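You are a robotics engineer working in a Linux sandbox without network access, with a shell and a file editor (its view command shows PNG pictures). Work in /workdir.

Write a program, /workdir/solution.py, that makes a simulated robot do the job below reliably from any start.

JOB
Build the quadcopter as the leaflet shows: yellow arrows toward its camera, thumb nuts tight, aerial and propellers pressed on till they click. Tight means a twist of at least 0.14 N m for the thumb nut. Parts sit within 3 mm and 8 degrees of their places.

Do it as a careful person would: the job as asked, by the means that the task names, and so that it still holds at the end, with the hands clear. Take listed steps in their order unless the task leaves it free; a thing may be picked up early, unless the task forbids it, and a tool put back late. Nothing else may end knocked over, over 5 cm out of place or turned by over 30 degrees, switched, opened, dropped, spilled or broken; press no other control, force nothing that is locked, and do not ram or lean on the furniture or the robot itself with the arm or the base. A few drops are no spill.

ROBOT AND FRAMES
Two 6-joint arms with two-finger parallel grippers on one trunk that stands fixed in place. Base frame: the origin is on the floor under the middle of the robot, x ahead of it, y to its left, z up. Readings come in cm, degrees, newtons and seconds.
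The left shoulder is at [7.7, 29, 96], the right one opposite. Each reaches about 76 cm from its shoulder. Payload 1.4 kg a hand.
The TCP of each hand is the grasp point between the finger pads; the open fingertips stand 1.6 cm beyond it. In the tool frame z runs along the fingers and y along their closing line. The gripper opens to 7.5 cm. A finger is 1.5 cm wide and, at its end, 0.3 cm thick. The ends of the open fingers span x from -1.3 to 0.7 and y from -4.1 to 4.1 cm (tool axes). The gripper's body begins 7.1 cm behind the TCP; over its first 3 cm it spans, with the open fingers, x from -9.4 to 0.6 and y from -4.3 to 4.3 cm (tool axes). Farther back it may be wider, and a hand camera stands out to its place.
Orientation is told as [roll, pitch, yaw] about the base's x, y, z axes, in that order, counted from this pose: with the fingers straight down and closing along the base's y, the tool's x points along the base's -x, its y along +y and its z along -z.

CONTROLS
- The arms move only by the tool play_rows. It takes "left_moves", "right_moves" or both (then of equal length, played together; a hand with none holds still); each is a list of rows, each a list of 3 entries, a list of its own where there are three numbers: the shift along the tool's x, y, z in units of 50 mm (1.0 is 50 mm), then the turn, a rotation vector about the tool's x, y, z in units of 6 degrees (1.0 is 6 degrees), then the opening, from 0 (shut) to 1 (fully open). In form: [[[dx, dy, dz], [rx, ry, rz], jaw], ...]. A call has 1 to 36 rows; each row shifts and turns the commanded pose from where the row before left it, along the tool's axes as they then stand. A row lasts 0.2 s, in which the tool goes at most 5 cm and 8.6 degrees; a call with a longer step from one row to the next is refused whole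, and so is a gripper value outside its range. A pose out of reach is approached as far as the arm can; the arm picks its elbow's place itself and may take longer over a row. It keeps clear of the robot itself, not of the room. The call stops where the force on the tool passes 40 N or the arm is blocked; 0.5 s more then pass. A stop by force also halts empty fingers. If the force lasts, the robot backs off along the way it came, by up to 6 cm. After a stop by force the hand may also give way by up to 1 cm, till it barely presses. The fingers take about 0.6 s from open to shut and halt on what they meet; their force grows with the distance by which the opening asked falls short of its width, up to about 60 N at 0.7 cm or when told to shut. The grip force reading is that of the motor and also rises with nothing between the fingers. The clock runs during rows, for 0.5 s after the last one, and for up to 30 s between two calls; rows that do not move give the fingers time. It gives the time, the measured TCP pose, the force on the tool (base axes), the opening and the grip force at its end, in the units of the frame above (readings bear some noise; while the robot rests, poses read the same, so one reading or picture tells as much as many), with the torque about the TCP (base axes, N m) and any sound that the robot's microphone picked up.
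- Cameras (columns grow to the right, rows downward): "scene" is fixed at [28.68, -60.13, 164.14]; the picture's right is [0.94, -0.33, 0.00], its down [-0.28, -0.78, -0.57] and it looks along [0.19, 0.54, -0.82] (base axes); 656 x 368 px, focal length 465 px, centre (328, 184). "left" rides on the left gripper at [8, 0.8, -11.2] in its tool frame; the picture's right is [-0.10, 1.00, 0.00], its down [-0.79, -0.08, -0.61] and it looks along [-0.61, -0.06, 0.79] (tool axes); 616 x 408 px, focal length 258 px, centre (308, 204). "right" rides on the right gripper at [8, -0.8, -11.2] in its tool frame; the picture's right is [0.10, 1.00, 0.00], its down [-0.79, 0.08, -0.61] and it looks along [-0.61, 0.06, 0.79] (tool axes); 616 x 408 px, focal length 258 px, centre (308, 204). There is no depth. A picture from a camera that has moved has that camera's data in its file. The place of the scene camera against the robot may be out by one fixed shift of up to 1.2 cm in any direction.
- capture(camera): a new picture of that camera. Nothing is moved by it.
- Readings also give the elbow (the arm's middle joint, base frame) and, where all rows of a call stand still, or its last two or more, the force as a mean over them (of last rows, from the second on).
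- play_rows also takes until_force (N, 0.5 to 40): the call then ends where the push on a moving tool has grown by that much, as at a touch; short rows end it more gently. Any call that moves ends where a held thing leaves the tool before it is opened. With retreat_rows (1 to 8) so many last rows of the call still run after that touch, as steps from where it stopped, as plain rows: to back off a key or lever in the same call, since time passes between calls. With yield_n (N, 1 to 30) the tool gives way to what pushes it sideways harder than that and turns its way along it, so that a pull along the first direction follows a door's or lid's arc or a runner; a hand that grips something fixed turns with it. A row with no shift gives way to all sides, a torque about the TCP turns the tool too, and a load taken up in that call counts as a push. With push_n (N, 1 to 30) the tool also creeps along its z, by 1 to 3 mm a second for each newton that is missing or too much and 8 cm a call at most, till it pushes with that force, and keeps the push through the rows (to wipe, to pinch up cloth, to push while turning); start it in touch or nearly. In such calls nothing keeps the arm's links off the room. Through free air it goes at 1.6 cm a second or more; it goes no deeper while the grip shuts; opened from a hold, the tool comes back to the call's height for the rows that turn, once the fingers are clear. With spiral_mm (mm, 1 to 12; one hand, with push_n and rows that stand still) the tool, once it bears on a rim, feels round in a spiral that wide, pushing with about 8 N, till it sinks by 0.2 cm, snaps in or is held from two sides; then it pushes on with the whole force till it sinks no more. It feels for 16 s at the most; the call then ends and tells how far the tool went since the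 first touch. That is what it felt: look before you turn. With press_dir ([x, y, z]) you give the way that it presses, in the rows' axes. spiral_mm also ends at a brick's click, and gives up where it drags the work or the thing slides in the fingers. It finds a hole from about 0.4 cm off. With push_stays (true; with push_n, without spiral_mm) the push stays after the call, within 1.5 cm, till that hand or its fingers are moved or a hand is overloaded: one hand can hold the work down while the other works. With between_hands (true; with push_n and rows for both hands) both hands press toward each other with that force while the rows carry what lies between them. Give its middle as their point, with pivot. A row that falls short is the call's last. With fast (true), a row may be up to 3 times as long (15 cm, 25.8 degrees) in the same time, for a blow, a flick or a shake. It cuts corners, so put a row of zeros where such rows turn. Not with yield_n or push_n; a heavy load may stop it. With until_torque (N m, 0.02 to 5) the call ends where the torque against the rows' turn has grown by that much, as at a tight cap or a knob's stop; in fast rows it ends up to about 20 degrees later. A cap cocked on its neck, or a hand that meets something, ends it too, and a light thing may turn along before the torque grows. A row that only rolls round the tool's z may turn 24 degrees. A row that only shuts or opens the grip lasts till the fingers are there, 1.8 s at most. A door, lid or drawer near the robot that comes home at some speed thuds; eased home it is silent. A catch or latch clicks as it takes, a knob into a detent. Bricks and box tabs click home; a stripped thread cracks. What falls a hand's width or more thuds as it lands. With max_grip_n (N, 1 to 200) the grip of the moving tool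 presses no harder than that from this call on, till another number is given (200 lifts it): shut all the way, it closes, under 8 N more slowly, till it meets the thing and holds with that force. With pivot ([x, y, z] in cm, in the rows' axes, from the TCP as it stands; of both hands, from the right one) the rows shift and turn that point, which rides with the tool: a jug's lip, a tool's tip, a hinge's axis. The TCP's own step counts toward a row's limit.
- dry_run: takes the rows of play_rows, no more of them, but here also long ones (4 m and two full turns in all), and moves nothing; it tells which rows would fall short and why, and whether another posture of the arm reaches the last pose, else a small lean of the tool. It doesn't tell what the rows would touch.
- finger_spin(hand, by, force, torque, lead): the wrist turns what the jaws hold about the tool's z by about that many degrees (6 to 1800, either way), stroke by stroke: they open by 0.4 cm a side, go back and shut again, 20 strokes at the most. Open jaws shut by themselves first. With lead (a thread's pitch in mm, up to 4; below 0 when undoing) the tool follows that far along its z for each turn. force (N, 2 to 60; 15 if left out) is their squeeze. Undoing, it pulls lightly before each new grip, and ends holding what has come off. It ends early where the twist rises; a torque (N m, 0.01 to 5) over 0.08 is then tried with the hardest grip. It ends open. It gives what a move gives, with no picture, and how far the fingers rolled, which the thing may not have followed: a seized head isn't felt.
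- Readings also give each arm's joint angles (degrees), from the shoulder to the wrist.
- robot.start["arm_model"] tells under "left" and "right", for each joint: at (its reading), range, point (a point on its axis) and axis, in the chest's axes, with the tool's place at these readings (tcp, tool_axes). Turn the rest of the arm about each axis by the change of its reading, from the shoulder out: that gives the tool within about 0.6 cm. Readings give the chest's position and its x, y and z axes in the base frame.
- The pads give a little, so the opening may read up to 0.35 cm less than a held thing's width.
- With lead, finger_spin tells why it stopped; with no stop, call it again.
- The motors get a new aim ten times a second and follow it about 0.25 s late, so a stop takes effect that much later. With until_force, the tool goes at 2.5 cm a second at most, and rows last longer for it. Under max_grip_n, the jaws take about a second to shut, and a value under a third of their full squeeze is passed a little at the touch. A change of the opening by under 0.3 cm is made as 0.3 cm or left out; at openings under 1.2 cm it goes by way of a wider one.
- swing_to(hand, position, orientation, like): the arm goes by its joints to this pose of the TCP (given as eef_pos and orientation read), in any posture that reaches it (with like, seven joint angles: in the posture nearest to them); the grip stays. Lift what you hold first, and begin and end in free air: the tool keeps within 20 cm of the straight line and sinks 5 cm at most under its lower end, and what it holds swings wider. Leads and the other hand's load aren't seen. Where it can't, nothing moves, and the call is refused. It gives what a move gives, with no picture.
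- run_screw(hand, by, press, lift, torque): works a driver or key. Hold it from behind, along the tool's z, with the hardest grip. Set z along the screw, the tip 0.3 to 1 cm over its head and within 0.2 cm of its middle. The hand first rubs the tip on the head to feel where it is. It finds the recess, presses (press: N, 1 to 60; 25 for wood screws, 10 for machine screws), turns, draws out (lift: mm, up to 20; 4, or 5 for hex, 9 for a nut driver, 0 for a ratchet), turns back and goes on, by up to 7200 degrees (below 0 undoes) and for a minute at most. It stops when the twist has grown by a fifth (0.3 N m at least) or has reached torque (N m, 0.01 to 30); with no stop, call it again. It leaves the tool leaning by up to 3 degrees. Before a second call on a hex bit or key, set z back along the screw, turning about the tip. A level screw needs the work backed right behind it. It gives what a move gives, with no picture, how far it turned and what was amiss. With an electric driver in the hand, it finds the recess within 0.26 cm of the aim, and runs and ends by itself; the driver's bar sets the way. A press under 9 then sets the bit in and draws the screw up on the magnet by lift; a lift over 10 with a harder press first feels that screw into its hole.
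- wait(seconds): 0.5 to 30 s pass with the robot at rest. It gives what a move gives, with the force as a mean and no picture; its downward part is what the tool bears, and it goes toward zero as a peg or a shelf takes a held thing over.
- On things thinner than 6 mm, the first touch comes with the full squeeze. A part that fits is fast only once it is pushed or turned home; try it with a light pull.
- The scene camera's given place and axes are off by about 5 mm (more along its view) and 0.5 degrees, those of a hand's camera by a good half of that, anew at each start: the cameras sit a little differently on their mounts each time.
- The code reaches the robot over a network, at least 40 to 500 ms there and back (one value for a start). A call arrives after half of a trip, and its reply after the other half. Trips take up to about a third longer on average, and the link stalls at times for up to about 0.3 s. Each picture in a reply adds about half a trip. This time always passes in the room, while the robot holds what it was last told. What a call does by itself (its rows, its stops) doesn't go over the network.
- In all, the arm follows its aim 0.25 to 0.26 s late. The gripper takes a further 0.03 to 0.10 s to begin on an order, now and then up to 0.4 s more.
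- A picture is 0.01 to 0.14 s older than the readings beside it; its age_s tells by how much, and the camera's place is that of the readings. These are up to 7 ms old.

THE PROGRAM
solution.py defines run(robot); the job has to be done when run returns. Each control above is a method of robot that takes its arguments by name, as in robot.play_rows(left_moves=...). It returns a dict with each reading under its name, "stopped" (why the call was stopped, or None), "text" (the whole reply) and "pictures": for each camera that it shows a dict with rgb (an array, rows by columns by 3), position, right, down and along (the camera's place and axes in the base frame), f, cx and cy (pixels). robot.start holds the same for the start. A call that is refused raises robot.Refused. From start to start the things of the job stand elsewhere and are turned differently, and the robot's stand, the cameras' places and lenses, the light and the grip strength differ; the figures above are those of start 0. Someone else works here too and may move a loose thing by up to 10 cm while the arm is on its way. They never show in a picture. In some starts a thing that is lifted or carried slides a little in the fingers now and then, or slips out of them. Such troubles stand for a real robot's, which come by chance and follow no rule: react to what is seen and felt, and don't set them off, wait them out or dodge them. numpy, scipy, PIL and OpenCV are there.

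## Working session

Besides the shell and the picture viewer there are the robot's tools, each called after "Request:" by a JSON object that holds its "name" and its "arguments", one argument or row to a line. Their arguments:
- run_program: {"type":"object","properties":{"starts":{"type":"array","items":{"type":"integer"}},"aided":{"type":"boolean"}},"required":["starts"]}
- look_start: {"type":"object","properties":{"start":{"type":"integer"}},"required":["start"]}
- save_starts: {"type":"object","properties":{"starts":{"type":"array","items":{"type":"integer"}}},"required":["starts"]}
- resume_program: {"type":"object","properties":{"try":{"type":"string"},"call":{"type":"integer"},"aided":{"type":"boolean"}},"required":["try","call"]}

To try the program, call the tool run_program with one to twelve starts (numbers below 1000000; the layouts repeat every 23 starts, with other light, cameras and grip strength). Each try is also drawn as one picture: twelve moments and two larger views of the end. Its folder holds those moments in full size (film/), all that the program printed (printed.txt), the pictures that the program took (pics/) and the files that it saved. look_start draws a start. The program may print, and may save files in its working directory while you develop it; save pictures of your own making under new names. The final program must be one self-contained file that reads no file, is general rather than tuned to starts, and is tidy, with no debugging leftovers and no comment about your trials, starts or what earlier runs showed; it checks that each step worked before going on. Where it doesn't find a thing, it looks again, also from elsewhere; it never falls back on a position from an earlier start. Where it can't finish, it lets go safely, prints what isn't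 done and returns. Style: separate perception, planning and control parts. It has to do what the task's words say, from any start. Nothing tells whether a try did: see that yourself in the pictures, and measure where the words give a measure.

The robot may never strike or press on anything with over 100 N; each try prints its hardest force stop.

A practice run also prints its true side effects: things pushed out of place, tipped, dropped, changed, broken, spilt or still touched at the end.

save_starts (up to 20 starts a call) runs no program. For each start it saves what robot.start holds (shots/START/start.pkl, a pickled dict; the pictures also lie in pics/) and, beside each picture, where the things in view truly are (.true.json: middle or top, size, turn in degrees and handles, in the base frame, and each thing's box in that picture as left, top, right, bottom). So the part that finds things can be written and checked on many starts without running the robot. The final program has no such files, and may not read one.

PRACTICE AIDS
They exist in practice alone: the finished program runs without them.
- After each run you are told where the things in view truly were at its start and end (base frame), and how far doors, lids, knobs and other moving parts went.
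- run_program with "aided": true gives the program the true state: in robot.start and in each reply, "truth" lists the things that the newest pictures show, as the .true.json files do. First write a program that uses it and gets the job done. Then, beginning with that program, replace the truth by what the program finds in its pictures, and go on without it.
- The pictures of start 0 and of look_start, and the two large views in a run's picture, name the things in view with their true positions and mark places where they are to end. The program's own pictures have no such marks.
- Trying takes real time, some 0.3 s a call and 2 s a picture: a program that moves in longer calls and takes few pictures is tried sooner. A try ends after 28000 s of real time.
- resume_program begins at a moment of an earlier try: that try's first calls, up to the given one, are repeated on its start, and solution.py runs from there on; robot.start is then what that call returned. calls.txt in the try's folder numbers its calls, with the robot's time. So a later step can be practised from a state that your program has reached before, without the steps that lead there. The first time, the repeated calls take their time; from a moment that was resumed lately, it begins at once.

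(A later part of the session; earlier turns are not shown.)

```bash
cd /workdir; cat src/30_kinematics.py; cat dev/x_nut.py; cat dev/trace.py; cat build.sh
```

```text
# ====================================================================================== kinematics

SIDES = ("left", "right")
FINGERS_DOWN = np.diag([-1.0, 1.0, -1.0])
MOVING_JOINTS = [0, 1, 3, 4, 5, 6]
FULL_OPENING = 7.5


def read_pose(reply, side):
    spin = Rotation.from_euler("xyz", reply[side + "_orientation"], degrees=True).as_matrix()
    return pose(spin @ FINGERS_DOWN, reply[side + "_eef_pos"])


def read_joints(reply, side):
    return rad(reply[side + "_joint angles"])[MOVING_JOINTS]


def lens_pose(picture):
    axes = np.array([picture["right"], picture["down"], picture["along"]]).T
    return pose(Rotation.from_matrix(axes).as_matrix(), picture["position"])


class Chain:
    """One arm's joints, and the calibration that leads from its readings to where it truly is.

    The calibration holds six joint offsets, the give of four joints under the hand's weight, and the
    steps from the stated to the true place of the camera on the hand and of the arm in the room.
    """
    STRETCHED = rad([0, 90, 0, 0, 90, 0])
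    INWARD = rad(58)  # Swung farther inward, the arm would meet the trunk.
    STIFFNESS = np.array([8000, 8000, 8000, 1000, 1000, 1000])  # N cm for each radian
    USUAL = np.r_[np.zeros(6), rad([0.008, 0.0, 0.035, 0.04]), np.zeros(12)]
    SPREAD = np.r_[rad([1, 1.5, 1.5, 2.5, 2, 2]), rad([0.01, 0.01, 0.03, 0.04]),
                   [0.25] * 3, rad([0.3] * 3), [0.8] * 3, rad([1.0] * 3)]

    def __init__(self, start, side):
        model = start["arm_model"][side]
        chest = pose(np.array(start["chest axes"]).T, start["chest position"])
        self.side, self.sign = side, 1 if side == "left" else -1
        self.rest = rad(model["at"])[MOVING_JOINTS]
        self.limits = rad(model["range"])[MOVING_JOINTS]
        self.limits[0, 1] = self.INWARD
        self.points = apply(chest, np.array(model["point"])[MOVING_JOINTS])
        self.axes = unit(np.array(model["axis"])[MOVING_JOINTS] @ chest[:3, :3].T)
        self.tool = chest @ pose(Rotation.from_matrix(np.array(model["tool_axes"]).T).as_matrix(), model["tcp"])
        self.mount = inverse(read_pose(start, side)) @ lens_pose(start["pictures"][side])
        self.calibration = self.USUAL.copy()
        tool, points, _ = self.forward(self.STRETCHED)
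        self.foot = np.r_[points[0, :2], points[1, 2]]
        upper, fore = points[2] - points[1], points[3] - points[2]
        wrist = np.array([points[4, 0], points[5, 1], points[5, 2]])
        self.lengths = points[1, 0] - points[0, 0], norm(upper), norm(fore), wrist[0] - points[3, 0]
        self.crook = math.atan2(fore[2], fore[0])
        self.wrist = apply(inverse(tool), wrist)

    def forward(self, joints):
        """The tool's pose, and a point on and the direction of each joint's axis."""
        t, points, axes = np.eye(4), [], []
        for i in range(6):
            t = t @ turn(self.axes[i], joints[..., i] - self.rest[i], self.points[i])
            points.append(apply(t, self.points[i]))
            axes.append(t[..., :3, :3] @ self.axes[i])
        return t @ self.tool, np.stack(points, -2), np.stack(axes, -2)

    def solve(self, tool):
        """The joint angles that forward takes to these poses, and how much longer the arm could stretch there."""
        step, upper, fore, hand = self.lengths
        x, y, z = np.moveaxis(apply(tool, self.wrist) - self.foot, -1, 0)
        out = np.hypot(x, y)
        across = (x[..., None] * tool[..., 1, :3] - y[..., None] * tool[..., 0, :3]) / out[..., None]
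        pitch = np.arctan2(-tool[..., 2, 2], (x * tool[..., 0, 2] + y * tool[..., 1, 2]) / out)
        out, up = out - step - hand * np.cos(pitch), z + hand * np.sin(pitch)
        span = np.hypot(out, up)
        bend = np.arccos(np.clip((span ** 2 - upper ** 2 - fore ** 2) / (2 * upper * fore), -1, 1))
        shoulder = np.arctan2(out, up) - np.arctan2(fore * np.sin(bend), upper + fore * np.cos(bend))
        elbow = bend + self.crook
        joints = [-self.sign * np.arctan2(y, x), shoulder, elbow, wrap(pitch + np.pi / 2 - shoulder - elbow),
                  np.pi / 2 + self.sign * np.arcsin(np.clip(across[..., 2], -1, 1)),
                  self.sign * np.arctan2(-across[..., 0], across[..., 1])]
        return np.stack(joints, -1), upper + fore - span

    def _loads(self, joints):
        """The lever of the hand's weight about the four joints that give under it."""
        tool, points, axes = self.forward(joints)
        lever = apply(tool, [-3, 0, -9])[..., None, :] - points
        return np.sum(axes * np.cross(lever, -Z), -1)[..., 1:5]

    def slack(self, joints):
        """True joint angles less the read ones."""
        error = np.zeros(np.shape(joints)) + self.calibration[:6]
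        error[..., 1:5] += self.calibration[6:10] * self._loads(joints)
        return error

    def joints_for(self, tool):
        """The joint readings at which the tool truly has these poses."""
        true = self.solve(inverse(self.placement()) @ tool)[0]
        return true - self.slack(true)

    def room(self, tool):
        """How far the tool can move at these poses before the arm meets a limit (below 0: out of reach)."""
        true, spare = self.solve(inverse(self.placement()) @ tool)
        joints = true - self.calibration[:6]
        to_limit = np.minimum(joints - self.limits[:, 0], self.limits[:, 1] - joints).min(-1) - rad(1)
        to_straight = joints[..., 2] - self.crook - rad(12)
        return np.minimum(np.minimum(spare - 0.25, 10 * to_straight), 20 * to_limit)

    def within_limits(self, joints, margin, least_bend):
        joints = np.clip(joints, self.limits[:, 0] + margin, self.limits[:, 1] - margin)
        joints[..., 2] = np.maximum(joints[..., 2], self.crook + least_bend)
        return joints

    def reachable(self, tools):
        """These poses, with those out of reach replaced by what the joints' limits allow."""
        nearest = self.true_tool(self.within_limits(self.joints_for(tools), rad(1), rad(12)))
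        return np.where(self.room(tools)[:, None, None] < 0, nearest, tools)

    def command_for(self, tool):
        """The poses that the arm reads when its tool truly has these."""
        joints = self.joints_for(tool)
        return self.forward(joints)[0] @ inverse(self.true_tool(joints)) @ tool

    def lead(self, joints, point, aslant=False):
        """How far the joints' commands must lead for a point in the tool's axes to press down with 1 N.

        Aslant, it also presses sideways, as far as that spares the soft joints.
        """
        tool, points, axes = self.forward(joints)
        levers = tool[..., :3, 3] + (tool[..., :3, :3] @ np.asarray(point)[..., None])[..., 0]
        rates = np.cross(axes, levers[..., None, :] - points) / self.STIFFNESS[:, None]
        level, down = rates[..., :2], -rates[..., 2:]
        across = np.swapaxes(level, -1, -2)
        return (down - aslant * level @ np.linalg.solve(across @ level + 1.3e-4 * np.eye(2), across @ down))[..., 0]

    def true_tool(self, joints):
        return self.placement() @ self.forward(joints + self.slack(joints))[0]

    def corrected(self, read, joints):
        """The true pose of the tool when it reads so."""
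        return self.true_tool(joints) @ inverse(self.forward(joints)[0]) @ read

    def true_mount(self):
        return self.mount @ nudge(self.calibration[10:16])

    def placement(self):
        return shift(*self.foot) @ nudge(self.calibration[16:]) @ shift(*-self.foot)

    def sensitivity(self, joints):
        """The motion of the tool in the base frame for each value of the calibration."""
        _, points, axes = self.forward(joints + self.slack(joints))
        motion = adjoint(self.placement()) @ np.hstack([np.cross(points, axes), axes]).T
        whole = adjoint(self.placement() @ shift(*self.foot))
        return np.hstack([motion, motion[:, 1:5] * self._loads(joints), np.zeros((6, 6)), whole])


class Stance:
    """One arm at rest: its readings, and where its tool and its lens truly are.

    The fix is the small step in the tool's axes that pictures have shown beyond the calibration.
    """

    def __init__(self, chain, read, joints, width, fix=np.eye(4)):
        self.chain, self.side, self.read, self.joints, self.width, self.fix = chain, chain.side, read, joints, width, fix
        self.refresh()

    def refresh(self):
        self.tool = self.chain.corrected(self.read, self.joints) @ self.fix
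        self.lens = self.tool @ self.chain.true_mount()

    def tool_rates(self):
        return self.chain.sensitivity(self.joints)

    def lens_rates(self):
        rates = self.tool_rates()
        rates[:, 10:16] = adjoint(self.lens)
        return rates
def until(b, slots):
    for _ in range(5):
        b.guarded(b.empty_hands)
        if slots[0].part: return
        b.guarded(lambda: b.carry_out(b.planner.next_move([slots])))
SPY = [0, None, None]
def _spy(s, r, st, h, route, *a, **k):
    if "until_torque" not in k: return
    SPY[0] += 1
    if SPY[0] < 3 or r or h.twist > 0.12 or SPY[0] > 200:
        s.robot.capture(camera=h.side)
        say("TRUTH", k, [(x["yaw"], x["foot_top_z"][0]) for x in truth(_B[0], "nut") if norm(x["centre"] - _NUT[0].middle) < 3][-1:], s.reply["left_moment"], (r or "")[:150])
_wrap(Rig, "trace", _spy)
_wrap(Rig, "regrip", lambda s, r, st, h, t, o: SPY.__setitem__(1, (h, t, o)))
def harder(b):
    h, t, o = SPY[1]; SPY[0] = 200
    b.rig.glide(h, moved(t[-1], 1.2 * Z)); b.rig.settle(h, moved(t[-1], 1.2 * Z), 0.12, 0.3, 2); b.rig.settle(h, t[-1], 0.15, 0.2, 3)
    for q in (0.1, 0.15, 0.2, 0.2, 0.25, 0.3, 0.3, 0.4, 0.5, 0.7):
        b.rig.regrip(h, t, o); b.rig.trace(h, t[1:], until_torque=q)
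    b.rig.trace(h, [h.tool], o); b.rig.glide(h, moved(h.tool, 3 * Z)); b.rig.regain(h); b.rig.regain(b.rig.other(h))
def run(robot):
    def body(b):
        for f in (lambda: until(b, b.steps[4][2:3]), lambda: b.tighten(b.steps[4][2]), lambda: harder(b), lambda: until(b, b.steps[6][2:3]), lambda: until(b, b.steps[6][3:4])):
            try: f()
            except Exception:
                LOG.append(traceback.format_exc())
                if any(h.held for h in b.rig.hands): break
    resumed(robot, body)


# ---- development only
import time as _time, re, types
np.set_printoptions(linewidth=200, suppress=True, precision=2)
_B = [None]
def _t(): return "%6.1f #%d" % (getattr(_B[0].rig, "reply", {}).get("clock", 0), len(_B[0].rig.robot.log) - 1)
def _f(T): return '(%.1f,%.1f,%.1f) L%.0f b%.0f' % (*T[:3, 3], np.degrees(np.arctan2(-T[2, 0], -T[2, 2])), np.degrees(heading(np.cross(T[:3, 1], Z))))
def _e(a, b): return np.array2string(twist_between(a, b) * [10, 10, 10, 57.3, 57.3, 57.3], precision=1)
LOG = []
def say(*a): LOG.append(re.sub(r'(?<=\S) +', ' ', _t() + ' ' + ' '.join(map(str, a))))
def _wrap(cls, name, after=None, before=None):
    inner = getattr(cls, name)
    def call(self, *a, **k):
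        state = before(self, *a, **k) if before else None
        r = inner(self, *a, **k)
        if after: after(self, r, state, *a, **k)
        return r
    setattr(cls, name, call)
_wrap(Handler, "take", lambda s, r, st, h, m: say("  taken", r, "w %.2f/%.2f" % (h.stance.width, m.width), _e(inverse(m.grip), h.held.pose) if h.held else ""),
      lambda s, h, m: say("MOVE", m.taking.part.kind.name, m.side, _f(m.taking.pose @ m.grip), "->", _f(m.leaving.pose @ m.grip), m.leaving.slot.name if m.leaving.slot else "spot", "cost %.1f" % m.cost))
_wrap(Rig, "press", lambda s, r, st, h, P, f, *a, **k: say("      press", len(P), "%.0f" % np.max(f), "part", _e(P[-1], h.part_pose), "F", h.force, (r or "")[:60]))
_wrap(Scene, "refit", lambda s, r, st, p, v, sp: (sp != 0.3 or r < 0.25) and say("    refit", p.kind.name, "%.2f" % r, _e(st, p.pose)), lambda s, p, v, sp: p.pose)
_wrap(Scene, "find_in_hand", lambda s, r, st, p, v: r and say("  IN HAND", _e(st, p.pose), "%.2f" % agreement(p, v, s.bodies)), lambda s, p, v: p.pose)
_wrap(Scene, "measure", lambda s, r, st, b, v, *re: say("    measure", np.array(r), *[_e(a, p.pose) for a, p in zip(st, b)], "fix", *[_e(np.eye(4), x.stance.fix) for x in v[:2]]), lambda s, b, v, *re: [p.pose for p in b])
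_wrap(Rig, "glide", lambda s, r, st, h, t, *a, **k: say("      glide", st, "miss", _e(t, h.tool), "F", h.force, (r or "")[:60]), lambda s, h, t, *a, **k: _e(h.tool, t))
def _told(s, reply, moving):
    s.reply = reply
    for l in reply["text"].splitlines():
        if l.split(":")[0].replace("left", "").replace("right", "").strip() not in ("clock", "_eef_pos", "_orientation", "_ft_force", "_moment", "_width", "_gripper_force", "_joint angles", "_elbow", "_mean force", "chest position", "chest axes", "joints allow a turn about the tool's z of", "truth") and "stops so far" not in l: say("  !!", l[:200])
_wrap(Rig, "_take", None, _told)
_wrap(Handler, "travel", lambda s, r, st, h, g, *a: say("    travel" if r else "  !! travel", h.side, r, _e(g, h.tool), "other", _f(s.rig.other(h).tool)) if s.scene else None)
_wrap(Handler, "adapted", lambda s, r, st, h, l, g: r is not l and say("  ADAPTED", _e(inverse(g), h.held.pose), r and (r.slot.name if r.slot else "spot"), r and _f(r.pose @ inverse(h.held.pose))))
_wrap(Handler, "set_aside", None, lambda s, h: say("  SET ASIDE"))
_wrap(Handler, "lose", None, lambda s, p: say("  LOST", p.kind.name, p.middle))
_wrap(Fitter, "engage", lambda s, r, st, h, l: say("  engaged", r))
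_wrap(Fitter, "holds_fast", lambda s, r, st, h: say("  fast", r))
_wrap(Fitter, "lower", lambda s, r, st, h, l: say("  lowered", r, _e(l.pose, h.part_pose)))
_NUT = [None]
def _stroked(s, r, st, h, route, *a, **k):
    if "until_torque" in k: say("     stroke %.2f w %.2f z %.2f" % (h.twist, h.stance.width, _NUT[0].pose[2, 3]), st, _e(route[-1], h.tool), (r or "")[:20])
_wrap(Rig, "trace", _stroked, lambda s, h, route, *a, **k: "start %.2f" % h.twist)
_wrap(Hand, "take", lambda s, r, st, reply: setattr(s, "force", np.array(reply[s.side + "_ft_force"])))
_wrap(Fitter, "turn_down", None, lambda s, h, t, o, n, z: (_NUT.__setitem__(0, n), say("  TURN", h.side, len(t), _f(t[0]), _f(t[-1]), "height %.2f" % z)))
_wrap(Fitter, "tighten", lambda s, r, st, slot: say("TIGHT", slot.name, slot.fast, _e(slot.goal, slot.part.pose) if slot.part else ""))
_wrap(Fitter, "confirm", lambda s, r, st, slots, v: [say("  IN PLACE" if x.part else "NOT IN PLACE", x.name, _e(x.goal, p.pose), "%.2f" % a) for x, (p, a) in zip(slots, st)], lambda s, slots, v: [(x.part, agreement(x.part, v, s.scene.bodies)) for x in slots])
_wrap(Builder, "inspect", lambda s, r, st, step: say("INSPECTED", s.checked, r))
_wrap(Builder, "adopt", lambda s, r, st, step: [say("ADOPTED", x.name) for x, p in zip(step, st) if x.part is not p], lambda s, step: [x.part for x in step])
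_wrap(Rig, "regain", None, lambda s, h: say("  !! REGAIN", h.side, _e(h.command, h.stance.read)))
_wrap(Handler, "search", None, lambda s, *a: say("  SEARCH", *a))
_wrap(Planner, "next_move", lambda s, r, st, steps: r is None and say("NO MOVE"))
_wrap(Fitter, "leave", lambda s, r, st, h, l: l.slot.part and say("FITTED", l.slot.name, l.slot.fast))
_loose = lambda s, *a: list(s.loose)
def _searched(s, r, st, v, *a): say("  SEARCHED", *a, "gone", [p.kind.name for p in st if p not in s.loose], "found", [(p.kind.name, p.middle, round(p.pose[2, 2], 2), round(agreement(p, views_of(p, v, s.bodies, 6), s.bodies), 2)) for p in s.loose if p not in st], "missing", [(k.name, s.missing(k)) for k in LOOSE_KINDS if s.missing(k)])
_wrap(Scene, "search", _searched, _loose); _wrap(Scene, "search_near", _searched, _loose)
def truth(b, name):
    out = []
    for n, kw, d in b.rig.robot.log[-3:]:
        out += [t for t in d.get("truth", []) if name in t["name"] and t["centre"][2] > 78.5 and t not in out]
    return out
def start_number(robot):
    key = np.r_[robot.start["left_eef_pos"], robot.start["right_eef_pos"], robot.start["pictures"]["scene"]["position"]]
    return int(np.argmin(norm(np.array(START_KEYS) - key, axis=1)))
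def traced(robot, body):
    robot = robot if isinstance(robot, Recorder) else Recorder(robot)
    b = _B[0] = Builder(robot)
    try:
        body(b)
    except Exception:
        LOG.append(traceback.format_exc()); print(LOG[-1][-200:])
    finally:
        robot.dump(); pickle.dump(POINTS, open("points.pkl", "wb")); pickle.dump(SNAPS, open("snaps.pkl", "wb")); open("trace.txt", "w").write("\n".join(LOG) + "\n")
SNAPS = {}
_SHAPES = {id(k.shape): k.name for k in LOOSE_KINDS + [BASE]} | {id(MAT_SHAPE): "mat"} | {id(s): k for k, (s, _) in enumerate(HOLDERS)}
def _mark(s, r, st, *hands):
    for k, v in enumerate(r): v.call = len(s.robot.log) - len(r) + k
_wrap(Rig, "look", _mark)
def _snap(s, r, st, *a):
    for v in s.views:
        if hasattr(v, "call"):
            SNAPS[v.call] = dict(side=v.side, mat=v.mat_colour, stances={k: (x.tool, x.lens, x.width) for k, x in v.stances.items()}, free=[s.bodies.index(b) for b in s.unknowns.beliefs if b in s.bodies],
                                 bodies=[(_SHAPES[id(b.shape)], b.pose, b.carrier) for b in s.bodies])
_wrap(Fit, "run", _snap)
POINTS = {}
def checkpoint(b):
    sc, log = b.scene, b.rig.robot.log
    pack = lambda B: [(x.kind.name, x.pose, x.carrier) for x in B]
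    POINTS[len(log) - 1] = dict(start=log[0][2], reply={k: v for k, v in b.rig.reply.items() if k != "pictures"}, mat=sc.mat.pose, holders=[x.pose for x in sc.holders],
        built=pack(sc.built), loose=pack(sc.loose), carried=pack(sc.carried), colours=sc.mat_colours,
        hands=[(h.chain.calibration.copy(), h.command, h.sag.copy(), h.opening, h.stance.fix, h.grip) for h in b.rig.hands],
        held=[h.held_width for h in b.rig.hands], fast=[(s.fast, s.tightenings) for step in b.steps for s in step], checked=b.checked,
        slots=[sc.built.index(s.part) if s.part else None for step in b.steps for s in step])
def restore(b, P):
    kinds = {k.name: k for k in LOOSE_KINDS + [BASE]}
    unpack = lambda B: [Body(kinds[n].shape, p, c, kinds[n]) for n, p, c in B]
    sc = b.scene = Scene.__new__(Scene)
    sc.mat, sc.holders = Body(MAT_SHAPE, P["mat"]), [Body(s, p) for (s, _), p in zip(HOLDERS, P["holders"])]
    sc.built, sc.loose, sc.carried, sc.mat_colours = unpack(P["built"]), unpack(P["loose"]), unpack(P["carried"]), P["colours"]
    sc.bare, sc.chains = grid(np.arange(-16, 17.0), np.arange(-41, 42.0), [0]).reshape(-1, 3), [h.chain for h in b.rig.hands]
    b.rig.reply = P["reply"]
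    for h, v in zip(b.rig.hands, P["hands"]):
        h.chain.calibration, h.command, h.sag, h.opening, h.stance.fix, h.grip = v
        h.take(P["reply"]); h.held = next((x for x in sc.carried if x.carrier == h.side), None)
    b.planner, b.steps = Planner(sc), leaflet_steps(sc.built[0])
    for s, k in zip([s for step in b.steps for s in step], P["slots"]): s.part = None if k is None else sc.built[k]
    for s, k in zip([s for step in b.steps for s in step], P.get("fast", [])): s.fast, s.tightenings = k
    for h, w in zip(b.rig.hands, P.get("held", [])): h.held_width = w
    b.checked = P.get("checked", sum(all(s.part for s in step) for step in b.steps))
def resumed(robot, body):
    import base64
    P = pickle.loads(base64.b64decode(POINT))
    robot = Recorder(robot); robot.start = P["start"]; robot.log[0] = ("start", {}, P["start"])
    traced(robot, lambda b: (restore(b, P), body(b)))
class _Late(Exception): pass
LIMIT = [4200]
def _late(s, *a, **k):
    if getattr(s, "reply", {}).get("clock", 0) > LIMIT[0]: raise _Late()
_wrap(Rig, "play", None, _late)
_wrap(Builder, "guarded", lambda s, r, st, a: checkpoint(s))
def whole(b):
    if b.steps or b.begin():
        say("BEGUN", [(k.name, b.scene.missing(k)) for k in LOOSE_KINDS if b.scene.missing(k)]); checkpoint(b)
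        b.build()
    say("END", b.undone()); print("undone:", b.undone())
#!/bin/bash
# usage: build.sh [experiment file]  -> solution.py (with tracing if an experiment is given)
cd /workdir; mkdir -p hist
if [ -n "$1" ]; then cat src/*.py dev/rec.py dev/keys.py dev/trace.py "$@" > solution.py; else cat src/*.py > solution.py; fi
n=$(ls runs | cut -d_ -f1 | sort -n | tail -1); cp solution.py hist/$(printf %03d $((10#$n+1))).py
```

```bash
cd /workdir; sed -n 236,390p src/60_plan.py
```

```text
class Table:
    """For each hand and grip, the cheapest way to take up or to leave a part."""

    def __init__(self, kind):
        self.costs = np.full((len(SIDES), len(grips_of(kind).poses)), np.inf)
        self.ways = np.empty(self.costs.shape, object)

    def offer(self, hand, grips, costs, way):
        """Takes in rows of grips and costs; way gives what is to be kept for a row."""
        order = np.argsort(costs)
        for row in order[np.unique(grips[order], return_index=True)[1]]:
            if costs[row] < self.costs[hand, grips[row]]:
                self.costs[hand, grips[row]], self.ways[hand, grips[row]] = costs[row], way(row)


class Planner:
    """Finds the next move on a part's way to its slot, by free spots on the mat if need be.

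    Ghosts are bodies that aren't there yet, but that a move should allow for.
    """
    MOVE_COST, CLEARING_COST = 3.0, 8.0

    def __init__(self, scene):
        self.scene, self.within_reach = scene, set()
        self.setbacks = {kind: np.zeros(len(grips_of(kind).poses)) for kind in LOOSE_KINDS}

    def blame(self, kind, grip):
        """Makes a grip that has missed or lost a part, and those like it, dearer from now on."""
        change = offset(grip, grips_of(kind).poses) / np.r_[[0.8] * 3, rad([20] * 3)]
        self.setbacks[kind] += np.exp(-np.sum(change ** 2, -1))

    def fixed_relief(self, ghosts=(), without=None):
        scene = self.scene
        built = [body for body in scene.built if body is not without]
        return Relief([scene.mat, Body(SURROUNDINGS, scene.mat.pose), *scene.holders, *built, *ghosts])

    def loose_relief(self, *left_out):
        return Relief([body for body in self.scene.loose if body not in left_out])

    def next_move(self, steps):
        """The next move for these open slots of each step, or None if there is no way."""
        for part in self.scene.loose:
            if part not in self.within_reach:
                self.within_reach.add(part)
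                move = self._shut_in(part, steps) and self._parking(part, steps, [])
                if move:
                    self.within_reach.remove(part)
                    return move
        farthest = max(slot.goal[0, 3] for slot in steps[0])
        for slots in ([slot for slot in steps[0] if slot.goal[0, 3] > farthest - 3], steps[0]):
            for kind in dict.fromkeys(slot.kind for slot in slots):
                parts = [part for part in self.scene.loose if part.kind is kind]
                takings = self._takings(parts, kind, self.fixed_relief())
                leavings = self._fittings([slot for slot in slots if slot.kind is kind], [])
                if np.isinf(takings.costs.min() + leavings.costs.min()):
                    continue
                if (takings.costs + leavings.costs).min() > takings.costs.min() + leavings.costs.min() + self.MOVE_COST:
                    self._add_spots(parts, leavings, leavings, [])
                move = self._cleared(self._best(kind, takings, leavings) or self._fetching(kind, takings), steps, [])
                if move:
                    return move
        return None

    def adapted(self, chain, held, width, leaving):
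        """The way of leaving a part that has slid in the fingers: at its slot if that can still be done, else at a spot."""
        kind, slot = held.kind, leaving.slot
        if slot:
            spins = rad(np.arange(-180, 180, 7.5) if kind.is_round or kind in PROPELLERS else np.zeros(1))
            poses, widths = leaving.pose @ turn(Z, spins), np.full(len(spins), width)
            tools = poses @ inverse(held.pose)
            costs = self.fixed_relief(self.scene.loose).hand_cost(moved(tools, 0.15 * Z), widths, widths + 2 * Grips.LEAST_PLAY)
            costs += reach_cost(chain, tools, slot.entry + 0.5) + push_cost(chain, kind, poses, tools) + 2 * np.abs(spins)
            if costs.min() < 8:
                return Leaving(poses[costs.argmin()], slot, None)
        return self.any_spot(chain, kind, inverse(held.pose), width, leaving.pose)

    def any_spot(self, chain, kind, grip, width, at):
        """A free and handy spot for a part that is now held so and at this pose; it is set as level as the hand allows."""
        twins = kind.rests[0] @ grips_of(kind).twins
        up = twins[np.argmax(twins[:, 2, :3] @ at[2, :3]), 2, :3]
        relief = self.fixed_relief(self.scene.loose)
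        crowded, found = Relief([*self.scene.holders, *self.scene.built, *self.scene.loose]), []
        for share in (1, 0.75, 0.5, 0.25, 0):
            lying = laid(kind.shape, tipped(at, -up, share))
            if (lying @ grip)[2, 2] > -0.3:
                continue
            steps = self._free_places(kind, lying, crowded)[:800]
            fall = max(MAT_TOP + 0.3 - apply(lying @ grip, FINGERTIPS[:, :3] + FINGERTIPS[:, 3:] * Y * (width + 1))[:, 2].min(), 0)
            poses, widths = moved(steps @ lying, fall * Z), np.full(len(steps), width)
            costs = relief.hand_cost(poses @ grip, widths, widths + 2 * Grips.PLAY) + reach_cost(chain, poses @ grip)
            costs += 0.15 * np.abs(steps[:, 0, 3] - 45) + 0.03 * norm(poses[:, :3, 3] - at[:3, 3], axis=1)
            costs += 5 * min(angle_between(up, lying[2, :3]), 1) + 4 * fall
            rest = settled(kind.shape, lying, kind.weight_at)
            found += [(costs[row], Leaving(poses[row], None, steps[row] @ rest)) for row in np.argsort(costs)[:1] if np.isfinite(costs[row])]
        return min(found, key=lambda item: item[0])[1] if found else None

    def _fetching(self, kind, takings):
        """A move that brings a part to a handier spot, by whichever grip can take it up."""
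        grips = grips_of(kind)
        for hand, grip in np.transpose(np.unravel_index(np.argsort(takings.costs, None)[:6], takings.costs.shape)):
            taking = takings.ways[hand, grip]
            leaving = taking and self.any_spot(self.scene.chains[hand], kind, grips.poses[grip], grips.widths[grip], taking.pose)
            if leaving:
                return Move(SIDES[hand], grips.poses[grip], grips.widths[grip], taking, leaving, takings.costs[hand, grip])
        return None

    def _ghosts(self, kind, steps):
        """The parts that will have been fitted when it is the turn of this kind."""
        before = itertools.takewhile(lambda slots: all(slot.kind is not kind for slot in slots), steps)
        return [Body(slot.kind.shape, slot.goal) for slots in before for slot in slots]

    def _shut_in(self, part, steps):
        """Whether a part will be hard to get at once those before it are fitted."""
        ghosts = self._ghosts(part.kind, steps)
        now, then = (self._takings([part], part.kind, self.fixed_relief(more), Relief([])).costs.min() for more in ([], ghosts))
        return then > now + self.MOVE_COST

    def _parking(self, part, steps, waiting):
        """A move that puts a part where it is out of the way of the drone and of the waiting moves."""
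        kind, ghosts = part.kind, self._ghosts(part.kind, steps)
        slots = [slot for slots in steps for slot in slots if slot.kind is kind]
        keep_clear = [Body(slot.kind.shape, slot.goal) for slot in steps[0]]
        for move in waiting:
            for at in (move.taking.pose, move.leaving.pose):
                keep_clear += [Body(shape, at @ move.grip) for shape in (HAND, *FINGERS)] + [Body(move.taking.part.shape, at)]
        spots = Table(kind)
        self._add_spots([part], self._fittings(slots, ghosts), spots, ghosts, keep_clear)
        return self._cleared(self._best(kind, self._takings([part], kind, self.fixed_relief()), spots), steps, waiting)

    def _cleared(self, move, steps, waiting):
        """The move itself, or the one that takes away a loose part that is in its way."""
        if move is None:
            return None
        part = move.taking.part
        poses = np.array([move.taking.pose, move.leaving.pose])
        widths, openings = np.full(2, move.width), np.array([move.taking.opening, move.width + 2 * Grips.LEAST_PLAY])
        for other in self.scene.loose:
            if other is not part and norm(poses[:, :3, 3] - other.middle, axis=1).min() < 28:
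                relief = Relief([other])
                if np.isinf(relief.hand_cost(poses @ move.grip, widths, openings).sum() + relief.part_cost(part.kind, poses[1:])[0]):
                    waits = len(waiting) > 2 or any(other is earlier.taking.part for earlier in waiting)
                    return None if waits else self._parking(other, steps, waiting + [move])
        return move

    def _takings(self, parts, kind, fixed, loose=None):
        table, grips = Table(kind), grips_of(kind)
        for part in parts:
            found = grips.usable(grips.loosely(part.pose), part.pose, fixed)
            crowding = (loose or self.loose_relief(part)).hand_cost(found.tools, found.widths, found.openings)
            costs = found.costs + np.minimum(crowding, self.CLEARING_COST) + self.setbacks[kind][found.grips]
            costs += part.failures * RANDOM.uniform(0, 2, len(costs))
            for hand, chain in enumerate(self.scene.chains):
                table.offer(hand, found.grips, costs + reach_cost(chain, found.tools),
                            lambda row: Taking(part, found.poses[row], found.openings[row]))
        return table
```

```bash
cd /workdir; cat src/20_parts.py
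```

```text
# =========================================================================================== parts

# Each material's colour relative to the mat's: hue and its spread, range of saturation, range of lightness.
COLOURS = {"mat": (0, 0, (0, 0), (0.55, 1.25)), "white": (27, 10, (0.09, 0.16), (0.55, 1.8)),
           "dark": (5, 20, (0.04, 0.11), (0, 0.7)), "red": (0, 5, (0.6, 2), (0.08, 0.85)),
           "orange": (20, 5, (0.7, 1.6), (0.2, 1.25)), "yellow": (52, 9, (0.4, 1.2), (0.2, 1.5)),
           "green": (143, 12, (0.25, 0.9), (0.08, 0.8)), "blue": (223, 8, (0.4, 1.2), (0.12, 1.1)),
           "wood": (33, 4, (0.28, 0.48), (0.6, 1.4))}
MATERIALS = [*COLOURS, "mixed"]
MAT, WHITE, DARK, YELLOW, WOOD, MIXED = map(MATERIALS.index, ("mat", "white", "dark", "yellow", "wood", "mixed"))
MAT_TOP, TABLE_TOP = 75.0, 74.4
CORNERS = [(1, 1), (1, -1), (-1, -1), (-1, 1)]

PLATE_TOP, POST_PITCH, POST_TOP = 1.6, 3.0, 4.6
ARM_THICK, BOARD_THICK, SPACER_TALL, NUT_TALL, THREAD_PITCH = 1.0, 0.3, 2.2, 1.2, 0.08
MOTOR_OUT, BELL_TOP, SHAFT_SEAT, SHAFT_TOP = 8.82, 2.38, 2.88, 3.7
SOCKET_BACK, SOCKET_SEAT, SOCKET_TOP = 1.2, 1.9, 2.9
BLADE_PITCH = {"green propeller": -0.31, "white propeller": 0.31}


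def hole(height, at=(0, 0), material="dark"):
    """The mouth of a bore, as a spot on the face that it opens in."""
    return rod(0.3, (height - 0.01, height + 0.01), material, at=at, sides=10)


def board_solids(material):
    outline = [(a * x, b * y) for a, b in CORNERS for x, y in ((4.11, 3.82), (3.82, 4.11))]
    holes = [hole(BOARD_THICK, (a * POST_PITCH, b * POST_PITCH), "mixed") for a, b in CORNERS]
    return [prism(outline, (0, BOARD_THICK), material)] + holes


def arrow(tail, tip, half_width, height):
    return prism([(tail, -half_width), (tail, half_width), (tip, 0)], (height - 0.01, height + 0.01), "yellow")


def mat_solids():
    """The mat on its wooden board. Origin: the middle of its top."""
    return [box((-19, 19), (-44, 44), (-0.6, -0.05), "wood"), box((-18.47, 18.47), (-43.48, 43.48), (-0.05, 0), "mat")]


def tray_holders():
    """The holders that are fixed on the mat, as shapes and their places on it."""
    pin = Shape([rod(0.72, (0, 0.5), "white", sides=12), rod(0.2, (0.5, 1.4), "mixed", sides=6)])
    rest = Shape([box((-1.5, 1.5), (-0.6, 0.6), (0, PLATE_TOP), "white")])
    rail = Shape([box((-3.5, 3.5), (-0.4, 0.4), (0, 0.8), "white")])
    cup = Shape([rod(1.3, (0, 1.5), "white", sides=16), hole(1.5)])
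    holders = [(cup, shift(10, 21.5))]
    for k in range(4):
        holders += [(rest, shift(7.5 - 7 * k, 40)), (pin, shift(2 - 5.5 * k, 21.5))]
        holders += [(pin, shift(1.5 - 5.5 * k, y)) for y in (-23.5, -36)]
    return holders + [(rail, shift(11.5, y + side)) for y in (-23.5, -36) for side in (-1.8, 1.8)]


def base_solids():
    """Origin: the middle of the plate's top; x points to the camera."""
    solids = [box((-4.1, 4.1), (-4.1, 4.1), (-0.2, 0), "dark"), box((-3.9, 4.5), (-2.27, 2.27), (-1.6, -0.2), "mixed"),
              box((4.48, 6.31), (-0.95, 0.95), (0.15, 1.97), "yellow"),
              rod(0.6, (6.31, 7.16), "dark", sides=12).placed(shift(z=1.15) @ turn(Y, np.pi / 2))]
    for a, b in CORNERS:
        post = (a * POST_PITCH, b * POST_PITCH)
        solids += [rod(0.24, (0, 3.2), "dark", at=post, sides=8),
                   lathe([(0.24, 3.2), (0.24, POST_TOP - 0.1), (0.17, POST_TOP)], "mixed", at=post, sides=8),
                   lathe([(0.19, 0), (0.19, 0.65), (0.1, 0.9)], "mixed", at=(a * 1.55, b * 1.55), sides=8)]
    return solids


def arm_solids(colour):
    """Origin: the lower mouth of the hole for the post; x points to the motor."""
    motor = (MOTOR_OUT, 0)
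    return [box((-2.92, 1.12), (-0.81, 0.81), (0, ARM_THICK), colour), box((1.12, MOTOR_OUT), (-0.78, 0.78), (0, 0.85), colour),
            box((2.2, 7.5), (-0.34, 0.34), (0.85, 1.1), "mixed"), box((4.43, 5.21), (-0.81, 0.81), (-0.05, 1.13), "dark"),
            rod(1.59, (0, 0.78), colour, at=motor), rod(1.36, (0.78, BELL_TOP), "mixed", at=motor),
            rod(0.25, (BELL_TOP, SHAFT_TOP), "mixed", at=motor, sides=8),
            lathe([(0.7, -1.6), (0.85, 0)], "dark", at=motor, sides=12),
            hole(ARM_THICK, material="mixed"), hole(ARM_THICK, (-2.06, 0), "mixed")]


def power_board_solids():
    """Origin: the middle of the underside; x points along the arrow."""
    capacitors = [rod(0.45, (BOARD_THICK, 1.71), "dark", "white", at=(-3.07, y), sides=12) for y in (-0.7, 0.7)]
    heat_sink = box((-1.68, 1.68), (-1.61, 1.61), (BOARD_THICK, 1.49), "mixed")
    return board_solids("green") + capacitors + [heat_sink, arrow(2.65, 3.92, 0.78, BOARD_THICK)]


def deck_solids():
    """Origin: the middle of the underside; x points along the arrow."""
    block = Solid([(a * (2.5 - inset), b * (1.5 - inset), z) for a, b in CORNERS
                   for inset, z in ((0, BOARD_THICK), (0, 1.54), (0.2, 1.74))], "dark")
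    socket = rod(0.76, (1.74, SOCKET_TOP), "mixed", "white", at=(-SOCKET_BACK, 0), sides=16)
    return board_solids("dark") + [block, socket, hole(SOCKET_TOP, (-SOCKET_BACK, 0)), arrow(0.78, 2.29, 1.07, 1.74)]


def ring_solids(radius, height, material):
    """Origin: the middle of the underside."""
    return [rod(radius, (0, height), material), hole(0), hole(height)]


def aerial_solids():
    """Origin: the tip of the pin; z points to the head."""
    return [lathe([(0.15, 0), (0.27, 0.2), (0.27, 1.08)], "mixed", sides=8), rod(0.62, (1.08, 1.8), "dark", sides=12),
            rod(0.3, (1.8, 5.29), "dark", sides=8), lathe([(1.9, 5.29), (1.9, 6.37), (1.52, 6.78)], "white")]


def propeller_solids(colour, pitch):
    """Origin: the mouth of the bore; x runs along the blades."""
    a = np.arange(14) * 2 * np.pi / 14
    rim = np.c_[3.2 * np.cos(a), 0.85 * np.sin(a), 0 * a]
    blade = Solid(np.vstack([rim, [(1.6 * u, 0, 0.11 * v) for u, v in CORNERS]]), colour)
    blade = blade.placed(shift(3.13, 0, 0.54) @ turn(X, pitch))
    hub = lathe([(0.785, 0), (0.785, 1.25), (0.65, 1.78), (0.38, 2.06)], colour, sides=12)
    return [hub, hole(0), blade, blade.placed(turn(Z, np.pi))]


# Cuts through a finger in the tool's axes, with the jaws shut: z, least x, inner y, outer y.
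FINGER_SECTIONS = [(1.55, -0.55, 0, 0.22), (-0.9, -2.4, 0, 0.6), (-5.2, -6.6, 0.35, 2.33), (-6.9, -8, 0.45, 2.3)]


def finger_solids(side):
    rings = [[(x, side * y, z) for x in (least, 0.6) for y in (inner, outer)] for z, least, inner, outer in FINGER_SECTIONS]
    return [Solid(a + b, "dark") for a, b in zip(rings, rings[1:])]


FINGERS = [Shape(finger_solids(side)) for side in (1, -1)]
PALM = Shape([box((-9.4, 0.6), (-4.3, 4.3), (-9, -7.1), "dark"), box((-8.5, 0.6), (-3.9, 3.9), (-7.1, -6), "dark"),
              rod(3, (-15, -9), "dark", at=(-4.4, 0), sides=8)])


def laid(shape, at):
    """This pose, shifted so that the shape's middle is over the origin and its lowest point at the mat's height."""
    return moved(at, [*-apply(at, shape.middle)[:2], MAT_TOP - apply(at, shape.corners)[:, 2].min()])


def settled(shape, at, weight_at):
    """The pose into which a shape tips when it is let go on the mat at this one."""
    planes, down = ConvexHull(shape.corners).equations, -at[2, :3]
    for _ in range(8):
        down = planes[np.argmax(planes[:, :3] @ down / -(planes[:, :3] @ weight_at + planes[:, 3])), :3]
    return laid(shape, tipped(at, down))


class Kind:
    """One sort of part: its shape, its telling colour, and the ways in which it may lie.

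    Its symmetries are the turns that leave it as it is; round parts may also spin about their z.
    A part that clicks home is first tried with a push of so many newtons.
    """

    def __init__(self, name, solids, colour, count, downs, weight_at=None, symmetries=(), is_round=False, rests_on_mat=1, push=0):
        self.name, self.shape, self.colour, self.count = name, Shape(solids), MATERIALS.index(colour), count
        self.weight_at = self.shape.middle if weight_at is None else np.array(weight_at, float)
        self.rests = [settled(self.shape, tipped(np.eye(4), down), self.weight_at) for down in downs]
        self.symmetries, self.is_round = np.array([np.eye(4), *symmetries]), is_round
        self.rests_on_mat, self.push = rests_on_mat, push

    def gap(self, a, b):
        """How far apart the middles of two poses are, and the least turn between them in degrees."""
        twins = a @ self.symmetries
        turns = angle_between(twins[:, :3, 2], b[:3, 2]) if self.is_round else norm(rotvec(inverse(twins) @ b), axis=1)
        return norm(apply(a, self.shape.middle) - apply(b, self.shape.middle)), np.degrees(turns.min())

    def rolled(self, at):
        """The other ways in which a long part may lie on the mat along the same line."""
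        poses = [settled(self.shape, at @ turn(X, angle), self.weight_at) for angle in rad([] if self.is_round else [90, 180, 270])]
        return [moved(other, (apply(at, self.weight_at) - apply(other, self.weight_at)) * [1, 1, 0]) for other in poses]

    def alike(self, a, b, distance, degrees):
        if norm(a[:3, 3] - b[:3, 3]) > distance + 2 * self.shape.radius:
            return False
        apart, turned = self.gap(a, b)
        return apart < distance and turned < degrees


def ring_kind(name, radius, height, colour):
    flip = turn(X, np.pi, (0, 0, height / 2))
    return Kind(name, ring_solids(radius, height, colour), colour, 4, [-Z, X], symmetries=[flip], is_round=True)


MAT_SHAPE, HOLDERS = Shape(mat_solids(), spacing=1.0), tray_holders()
BASE = Kind("base plate", base_solids(), "dark", 1, [-Z])
ORANGE_ARM, BLUE_ARM = (Kind(colour + " motor arm", arm_solids(colour), colour, 2, [-Z, Y, -Y, Z], (6.3, 0, 0.8), rests_on_mat=3)
                        for colour in ("orange", "blue"))
POWER_BOARD = Kind("power board", power_board_solids(), "green", 1, [-Z, Z], (0, 0, 0.4))
DECK = Kind("controller deck", deck_solids(), "dark", 1, [-Z, Z], (0, 0, 0.5))
SPACER = ring_kind("spacer", 0.635, SPACER_TALL, "red")
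NUT = ring_kind("thumb nut", 1.05, NUT_TALL, "yellow")
AERIAL = Kind("aerial", aerial_solids(), "dark", 1, [X, Z], (0, 0, 4.8), is_round=True, push=15)
GREEN_PROPELLER, WHITE_PROPELLER = PROPELLERS = [
    Kind(name, propeller_solids(name.split()[0], pitch), name.split()[0], 2, [-Z, Y], (0, 0, 0.7), [turn(Z, np.pi)],
         rests_on_mat=2, push=23) for name, pitch in BLADE_PITCH.items()]
LOOSE_KINDS = [POWER_BOARD, ORANGE_ARM, BLUE_ARM, DECK, GREEN_PROPELLER, NUT, SPACER, AERIAL, WHITE_PROPELLER]
for _kind in (ORANGE_ARM, BLUE_ARM):
    _kind.rests.append(shift(-ORANGE_ARM.shape.middle[0], 0, MAT_TOP + PLATE_TOP))


class Slot:
    """A part's place in the drone, in the axes of the part that bears it, and how far it slides on to get there.

    It is fast once its part has clicked home or has been turned tight. It keeps the tool's poses with which it was tried.
    """

    def __init__(self, name, kind, host, at, entry):
        self.name, self.kind, self.host, self.pose, self.entry = name, kind, host, at, entry
        self.part, self.fast, self.tightenings, self.tried = None, False, 0, []

    @property
    def done(self):
        return self.part is not None and (self.fast or not (self.kind is NUT or self.kind.push))

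    @property
    def goal(self):
        return (self.host.part.pose if self.host.part else self.host.goal) @ self.pose

    def holds(self, at):
        """Whether a part at this pose sits in the slot; a nut may still have to be turned down."""
        miss = inverse(self.goal) @ at
        if self.kind.is_round or self.kind.push:
            miss = min(miss @ self.kind.symmetries, key=lambda twin: -twin[2, 2])
            turned = angle_between(miss[:3, 2], Z)
        else:
            turned = norm(rotvec(miss))
        return norm(miss[:2, 3]) < 0.25 and -0.25 < miss[2, 3] < (self.entry if self.kind is NUT else 0.25) and turned < rad(6)


class Seat:
    """A slot with the spin that its part is given; it follows what the pictures show of the part that bears it."""

    def __init__(self, slot, spin):
        self.slot, self.spin = slot, spin

    @property
    def pose(self):
        return self.slot.goal @ self.spin

    def raised(self, height):
        return self.pose @ shift(z=height)

    def height_of(self, at):
        return at[2, 3] - self.pose[2, 3]


def leaflet_steps(base):
    """The slots of each step of the leaflet, in its order, for the base plate that the pictures show."""
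    plate = Slot(BASE.name, BASE, None, None, 0)
    plate.part = base
    corners = ["front left", "front right", "rear right", "rear left"]
    posts = [shift(a * POST_PITCH, b * POST_PITCH) @ turn(Z, math.atan2(b, a)) for a, b in CORNERS]
    levels = np.cumsum([0.1, ARM_THICK, BOARD_THICK, SPACER_TALL, BOARD_THICK])

    def on_posts(kinds, level):
        return [Slot(f"{corner} {kind.name}", kind, plate, post @ shift(z=level), POST_TOP - level)
                for corner, kind, post in zip(corners, kinds, posts)]

    def board(kind, level):
        return Slot(kind.name, kind, plate, shift(z=level), POST_TOP - level)

    arms, deck = on_posts([ORANGE_ARM] * 2 + [BLUE_ARM] * 2, levels[0]), board(DECK, levels[3])
    aerial = Slot(AERIAL.name, AERIAL, deck, shift(-SOCKET_BACK, 0, SOCKET_SEAT), SOCKET_TOP - SOCKET_SEAT)
    propellers = [Slot(f"{corner} {kind.name}", kind, arm, shift(MOTOR_OUT, 0, SHAFT_SEAT), SHAFT_TOP - SHAFT_SEAT)
                  for corner, kind, arm in zip(corners, PROPELLERS * 2, arms)]
    return [arms, [board(POWER_BOARD, levels[1])], on_posts([SPACER] * 4, levels[2]), [deck],
            on_posts([NUT] * 4, levels[4]), [aerial], propellers]
```

```bash
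cd /workdir; ls runs | tr '\n' ' '; echo; grep -l TRUTH runs/*/trace.txt; for f in $(grep -l TRUTH runs/*/trace.txt | tail -1); do grep -E "TRUTH|TURN|TIGHT" $f | cut -c1-170 | tail -32; done
```

```text
003_start0 004_start0 005_start0 005_start3 005_start9 006_start0 007_start0 007_start1 007_start2 007_start3 007_start4 007_start5 008_start0 008_start1 008_start10 008_start11 008_start2 008_start3 008_start4 008_start5 008_start6 008_start7 008_start8 008_start9 009_start12 009_start13 009_start14 009_start15 009_start16 009_start17 009_start18 009_start19 009_start20 009_start21 009_start22 010_start0 010_start1 010_start2 010_start3 010_start4 010_start5 011_start0 011_start1 011_start2 011_start4 012_start0 012_start1 012_start2 012_start4 013_start1 014_start1 015_start1 016_start1 017_start0 017_start2 017_start3 017_start4 017_start5 017_start9 018_start23 018_start24 018_start25 018_start26 018_start27 018_start28 018_start29 018_start30 018_start31 018_start32 018_start33 018_start34 
runs/013_start1/trace.txt
runs/014_start1/trace.txt
runs/015_start1/trace.txt
runs/016_start1/trace.txt
 948.7 #33 TURN right 7 (57.6,-1.0,82.4) L45 b83 (57.0,-0.7,82.4) L45 b38 height 0.56
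 958.7 #38 TRUTH {'until_torque': 0.15} [(78.0, 81.0)] [-0.01, -0.05, -0.05] 
 965.1 #41 TRUTH {'until_torque': 0.15} [(35.0, 81.0)] [0.03, -0.01, -0.04] 
1157.5 #104 TRUTH {'until_torque': 0.15} [(156.0, 80.7)] [-0.04, -0.01, 0.0] 
1275.2 #143 TRUTH {'until_torque': 0.15} [(50.0, 80.6)] [0.02, 0.01, -0.01] 
1282.4 #146 TRUTH {'until_torque': 0.15} [(12.0, 80.5)] [-0.02, 0.0, -0.02] stopped in row 6 (right hand): the torque grew by the amount asked; the commanded pose is now 
1287.6 #149 TRUTH {'until_torque': 0.15} [(-1.0, 80.5)] [0.0, 0.0, -0.03] stopped in row 3 (right hand): the torque grew by the amount asked; the commanded pose is now th
1291.8 #152 TRUTH {'until_torque': 0.15} [(-2.0, 80.5)] [0.01, -0.04, 0.02] stopped in row 3 (right hand): the torque grew by the amount asked; the commanded pose is now 
1295.8 #156 TIGHT rear right thumb nut True [-0.2 0.1 0.8 -0.3 -0.1 -4.7]
1307.7 #162 TRUTH {'until_torque': 0.1} [(2.0, 80.5)] [0.0, -0.02, -0.01] stopped in row 3 (right hand): the torque grew by the amount asked; the commanded pose is now th
1312.0 #165 TRUTH {'until_torque': 0.15} [(-2.0, 80.5)] [0.01, -0.02, 0.01] stopped in row 3 (right hand): the torque grew by the amount asked; the commanded pose is now 
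1316.6 #168 TRUTH {'until_torque': 0.2} [(-9.0, 80.5)] [-0.04, -0.01, 0.01] stopped in row 3 (right hand): the torque grew by the amount asked; the commanded pose is now 
1321.0 #171 TRUTH {'until_torque': 0.2} [(-12.0, 80.5)] [0.02, -0.02, -0.02] stopped in row 3 (right hand): the torque grew by the amount asked; the commanded pose is now
1325.2 #174 TRUTH {'until_torque': 0.25} [(-21.0, 80.5)] [-0.04, -0.01, -0.01] stopped in row 3 (right hand): the torque grew by the amount asked; the commanded pose is n
1329.3 #177 TRUTH {'until_torque': 0.3} [(-30.0, 80.5)] [-0.01, -0.07, 0.0] stopped in row 3 (right hand): the torque grew by the amount asked; the commanded pose is now 
1333.6 #180 TRUTH {'until_torque': 0.3} [(-34.0, 80.5)] [-0.01, -0.02, -0.02] stopped in row 3 (right hand): the torque grew by the amount asked; the commanded pose is no
1338.0 #183 TRUTH {'until_torque': 0.4} [(-36.0, 80.5)] [0.02, 0.02, -0.02] stopped in row 3 (right hand): the torque grew by the amount asked; the commanded pose is now 
1343.4 #186 TRUTH {'until_torque': 0.5} [(-45.0, 80.5)] [-0.03, 0.0, -0.02] stopped in row 5 (right hand): the torque grew by the amount asked; the commanded pose is now 
1349.8 #189 TRUTH {'until_torque': 0.7} [(-49.0, 80.5)] [-0.01, -0.05, 0.0] 
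```

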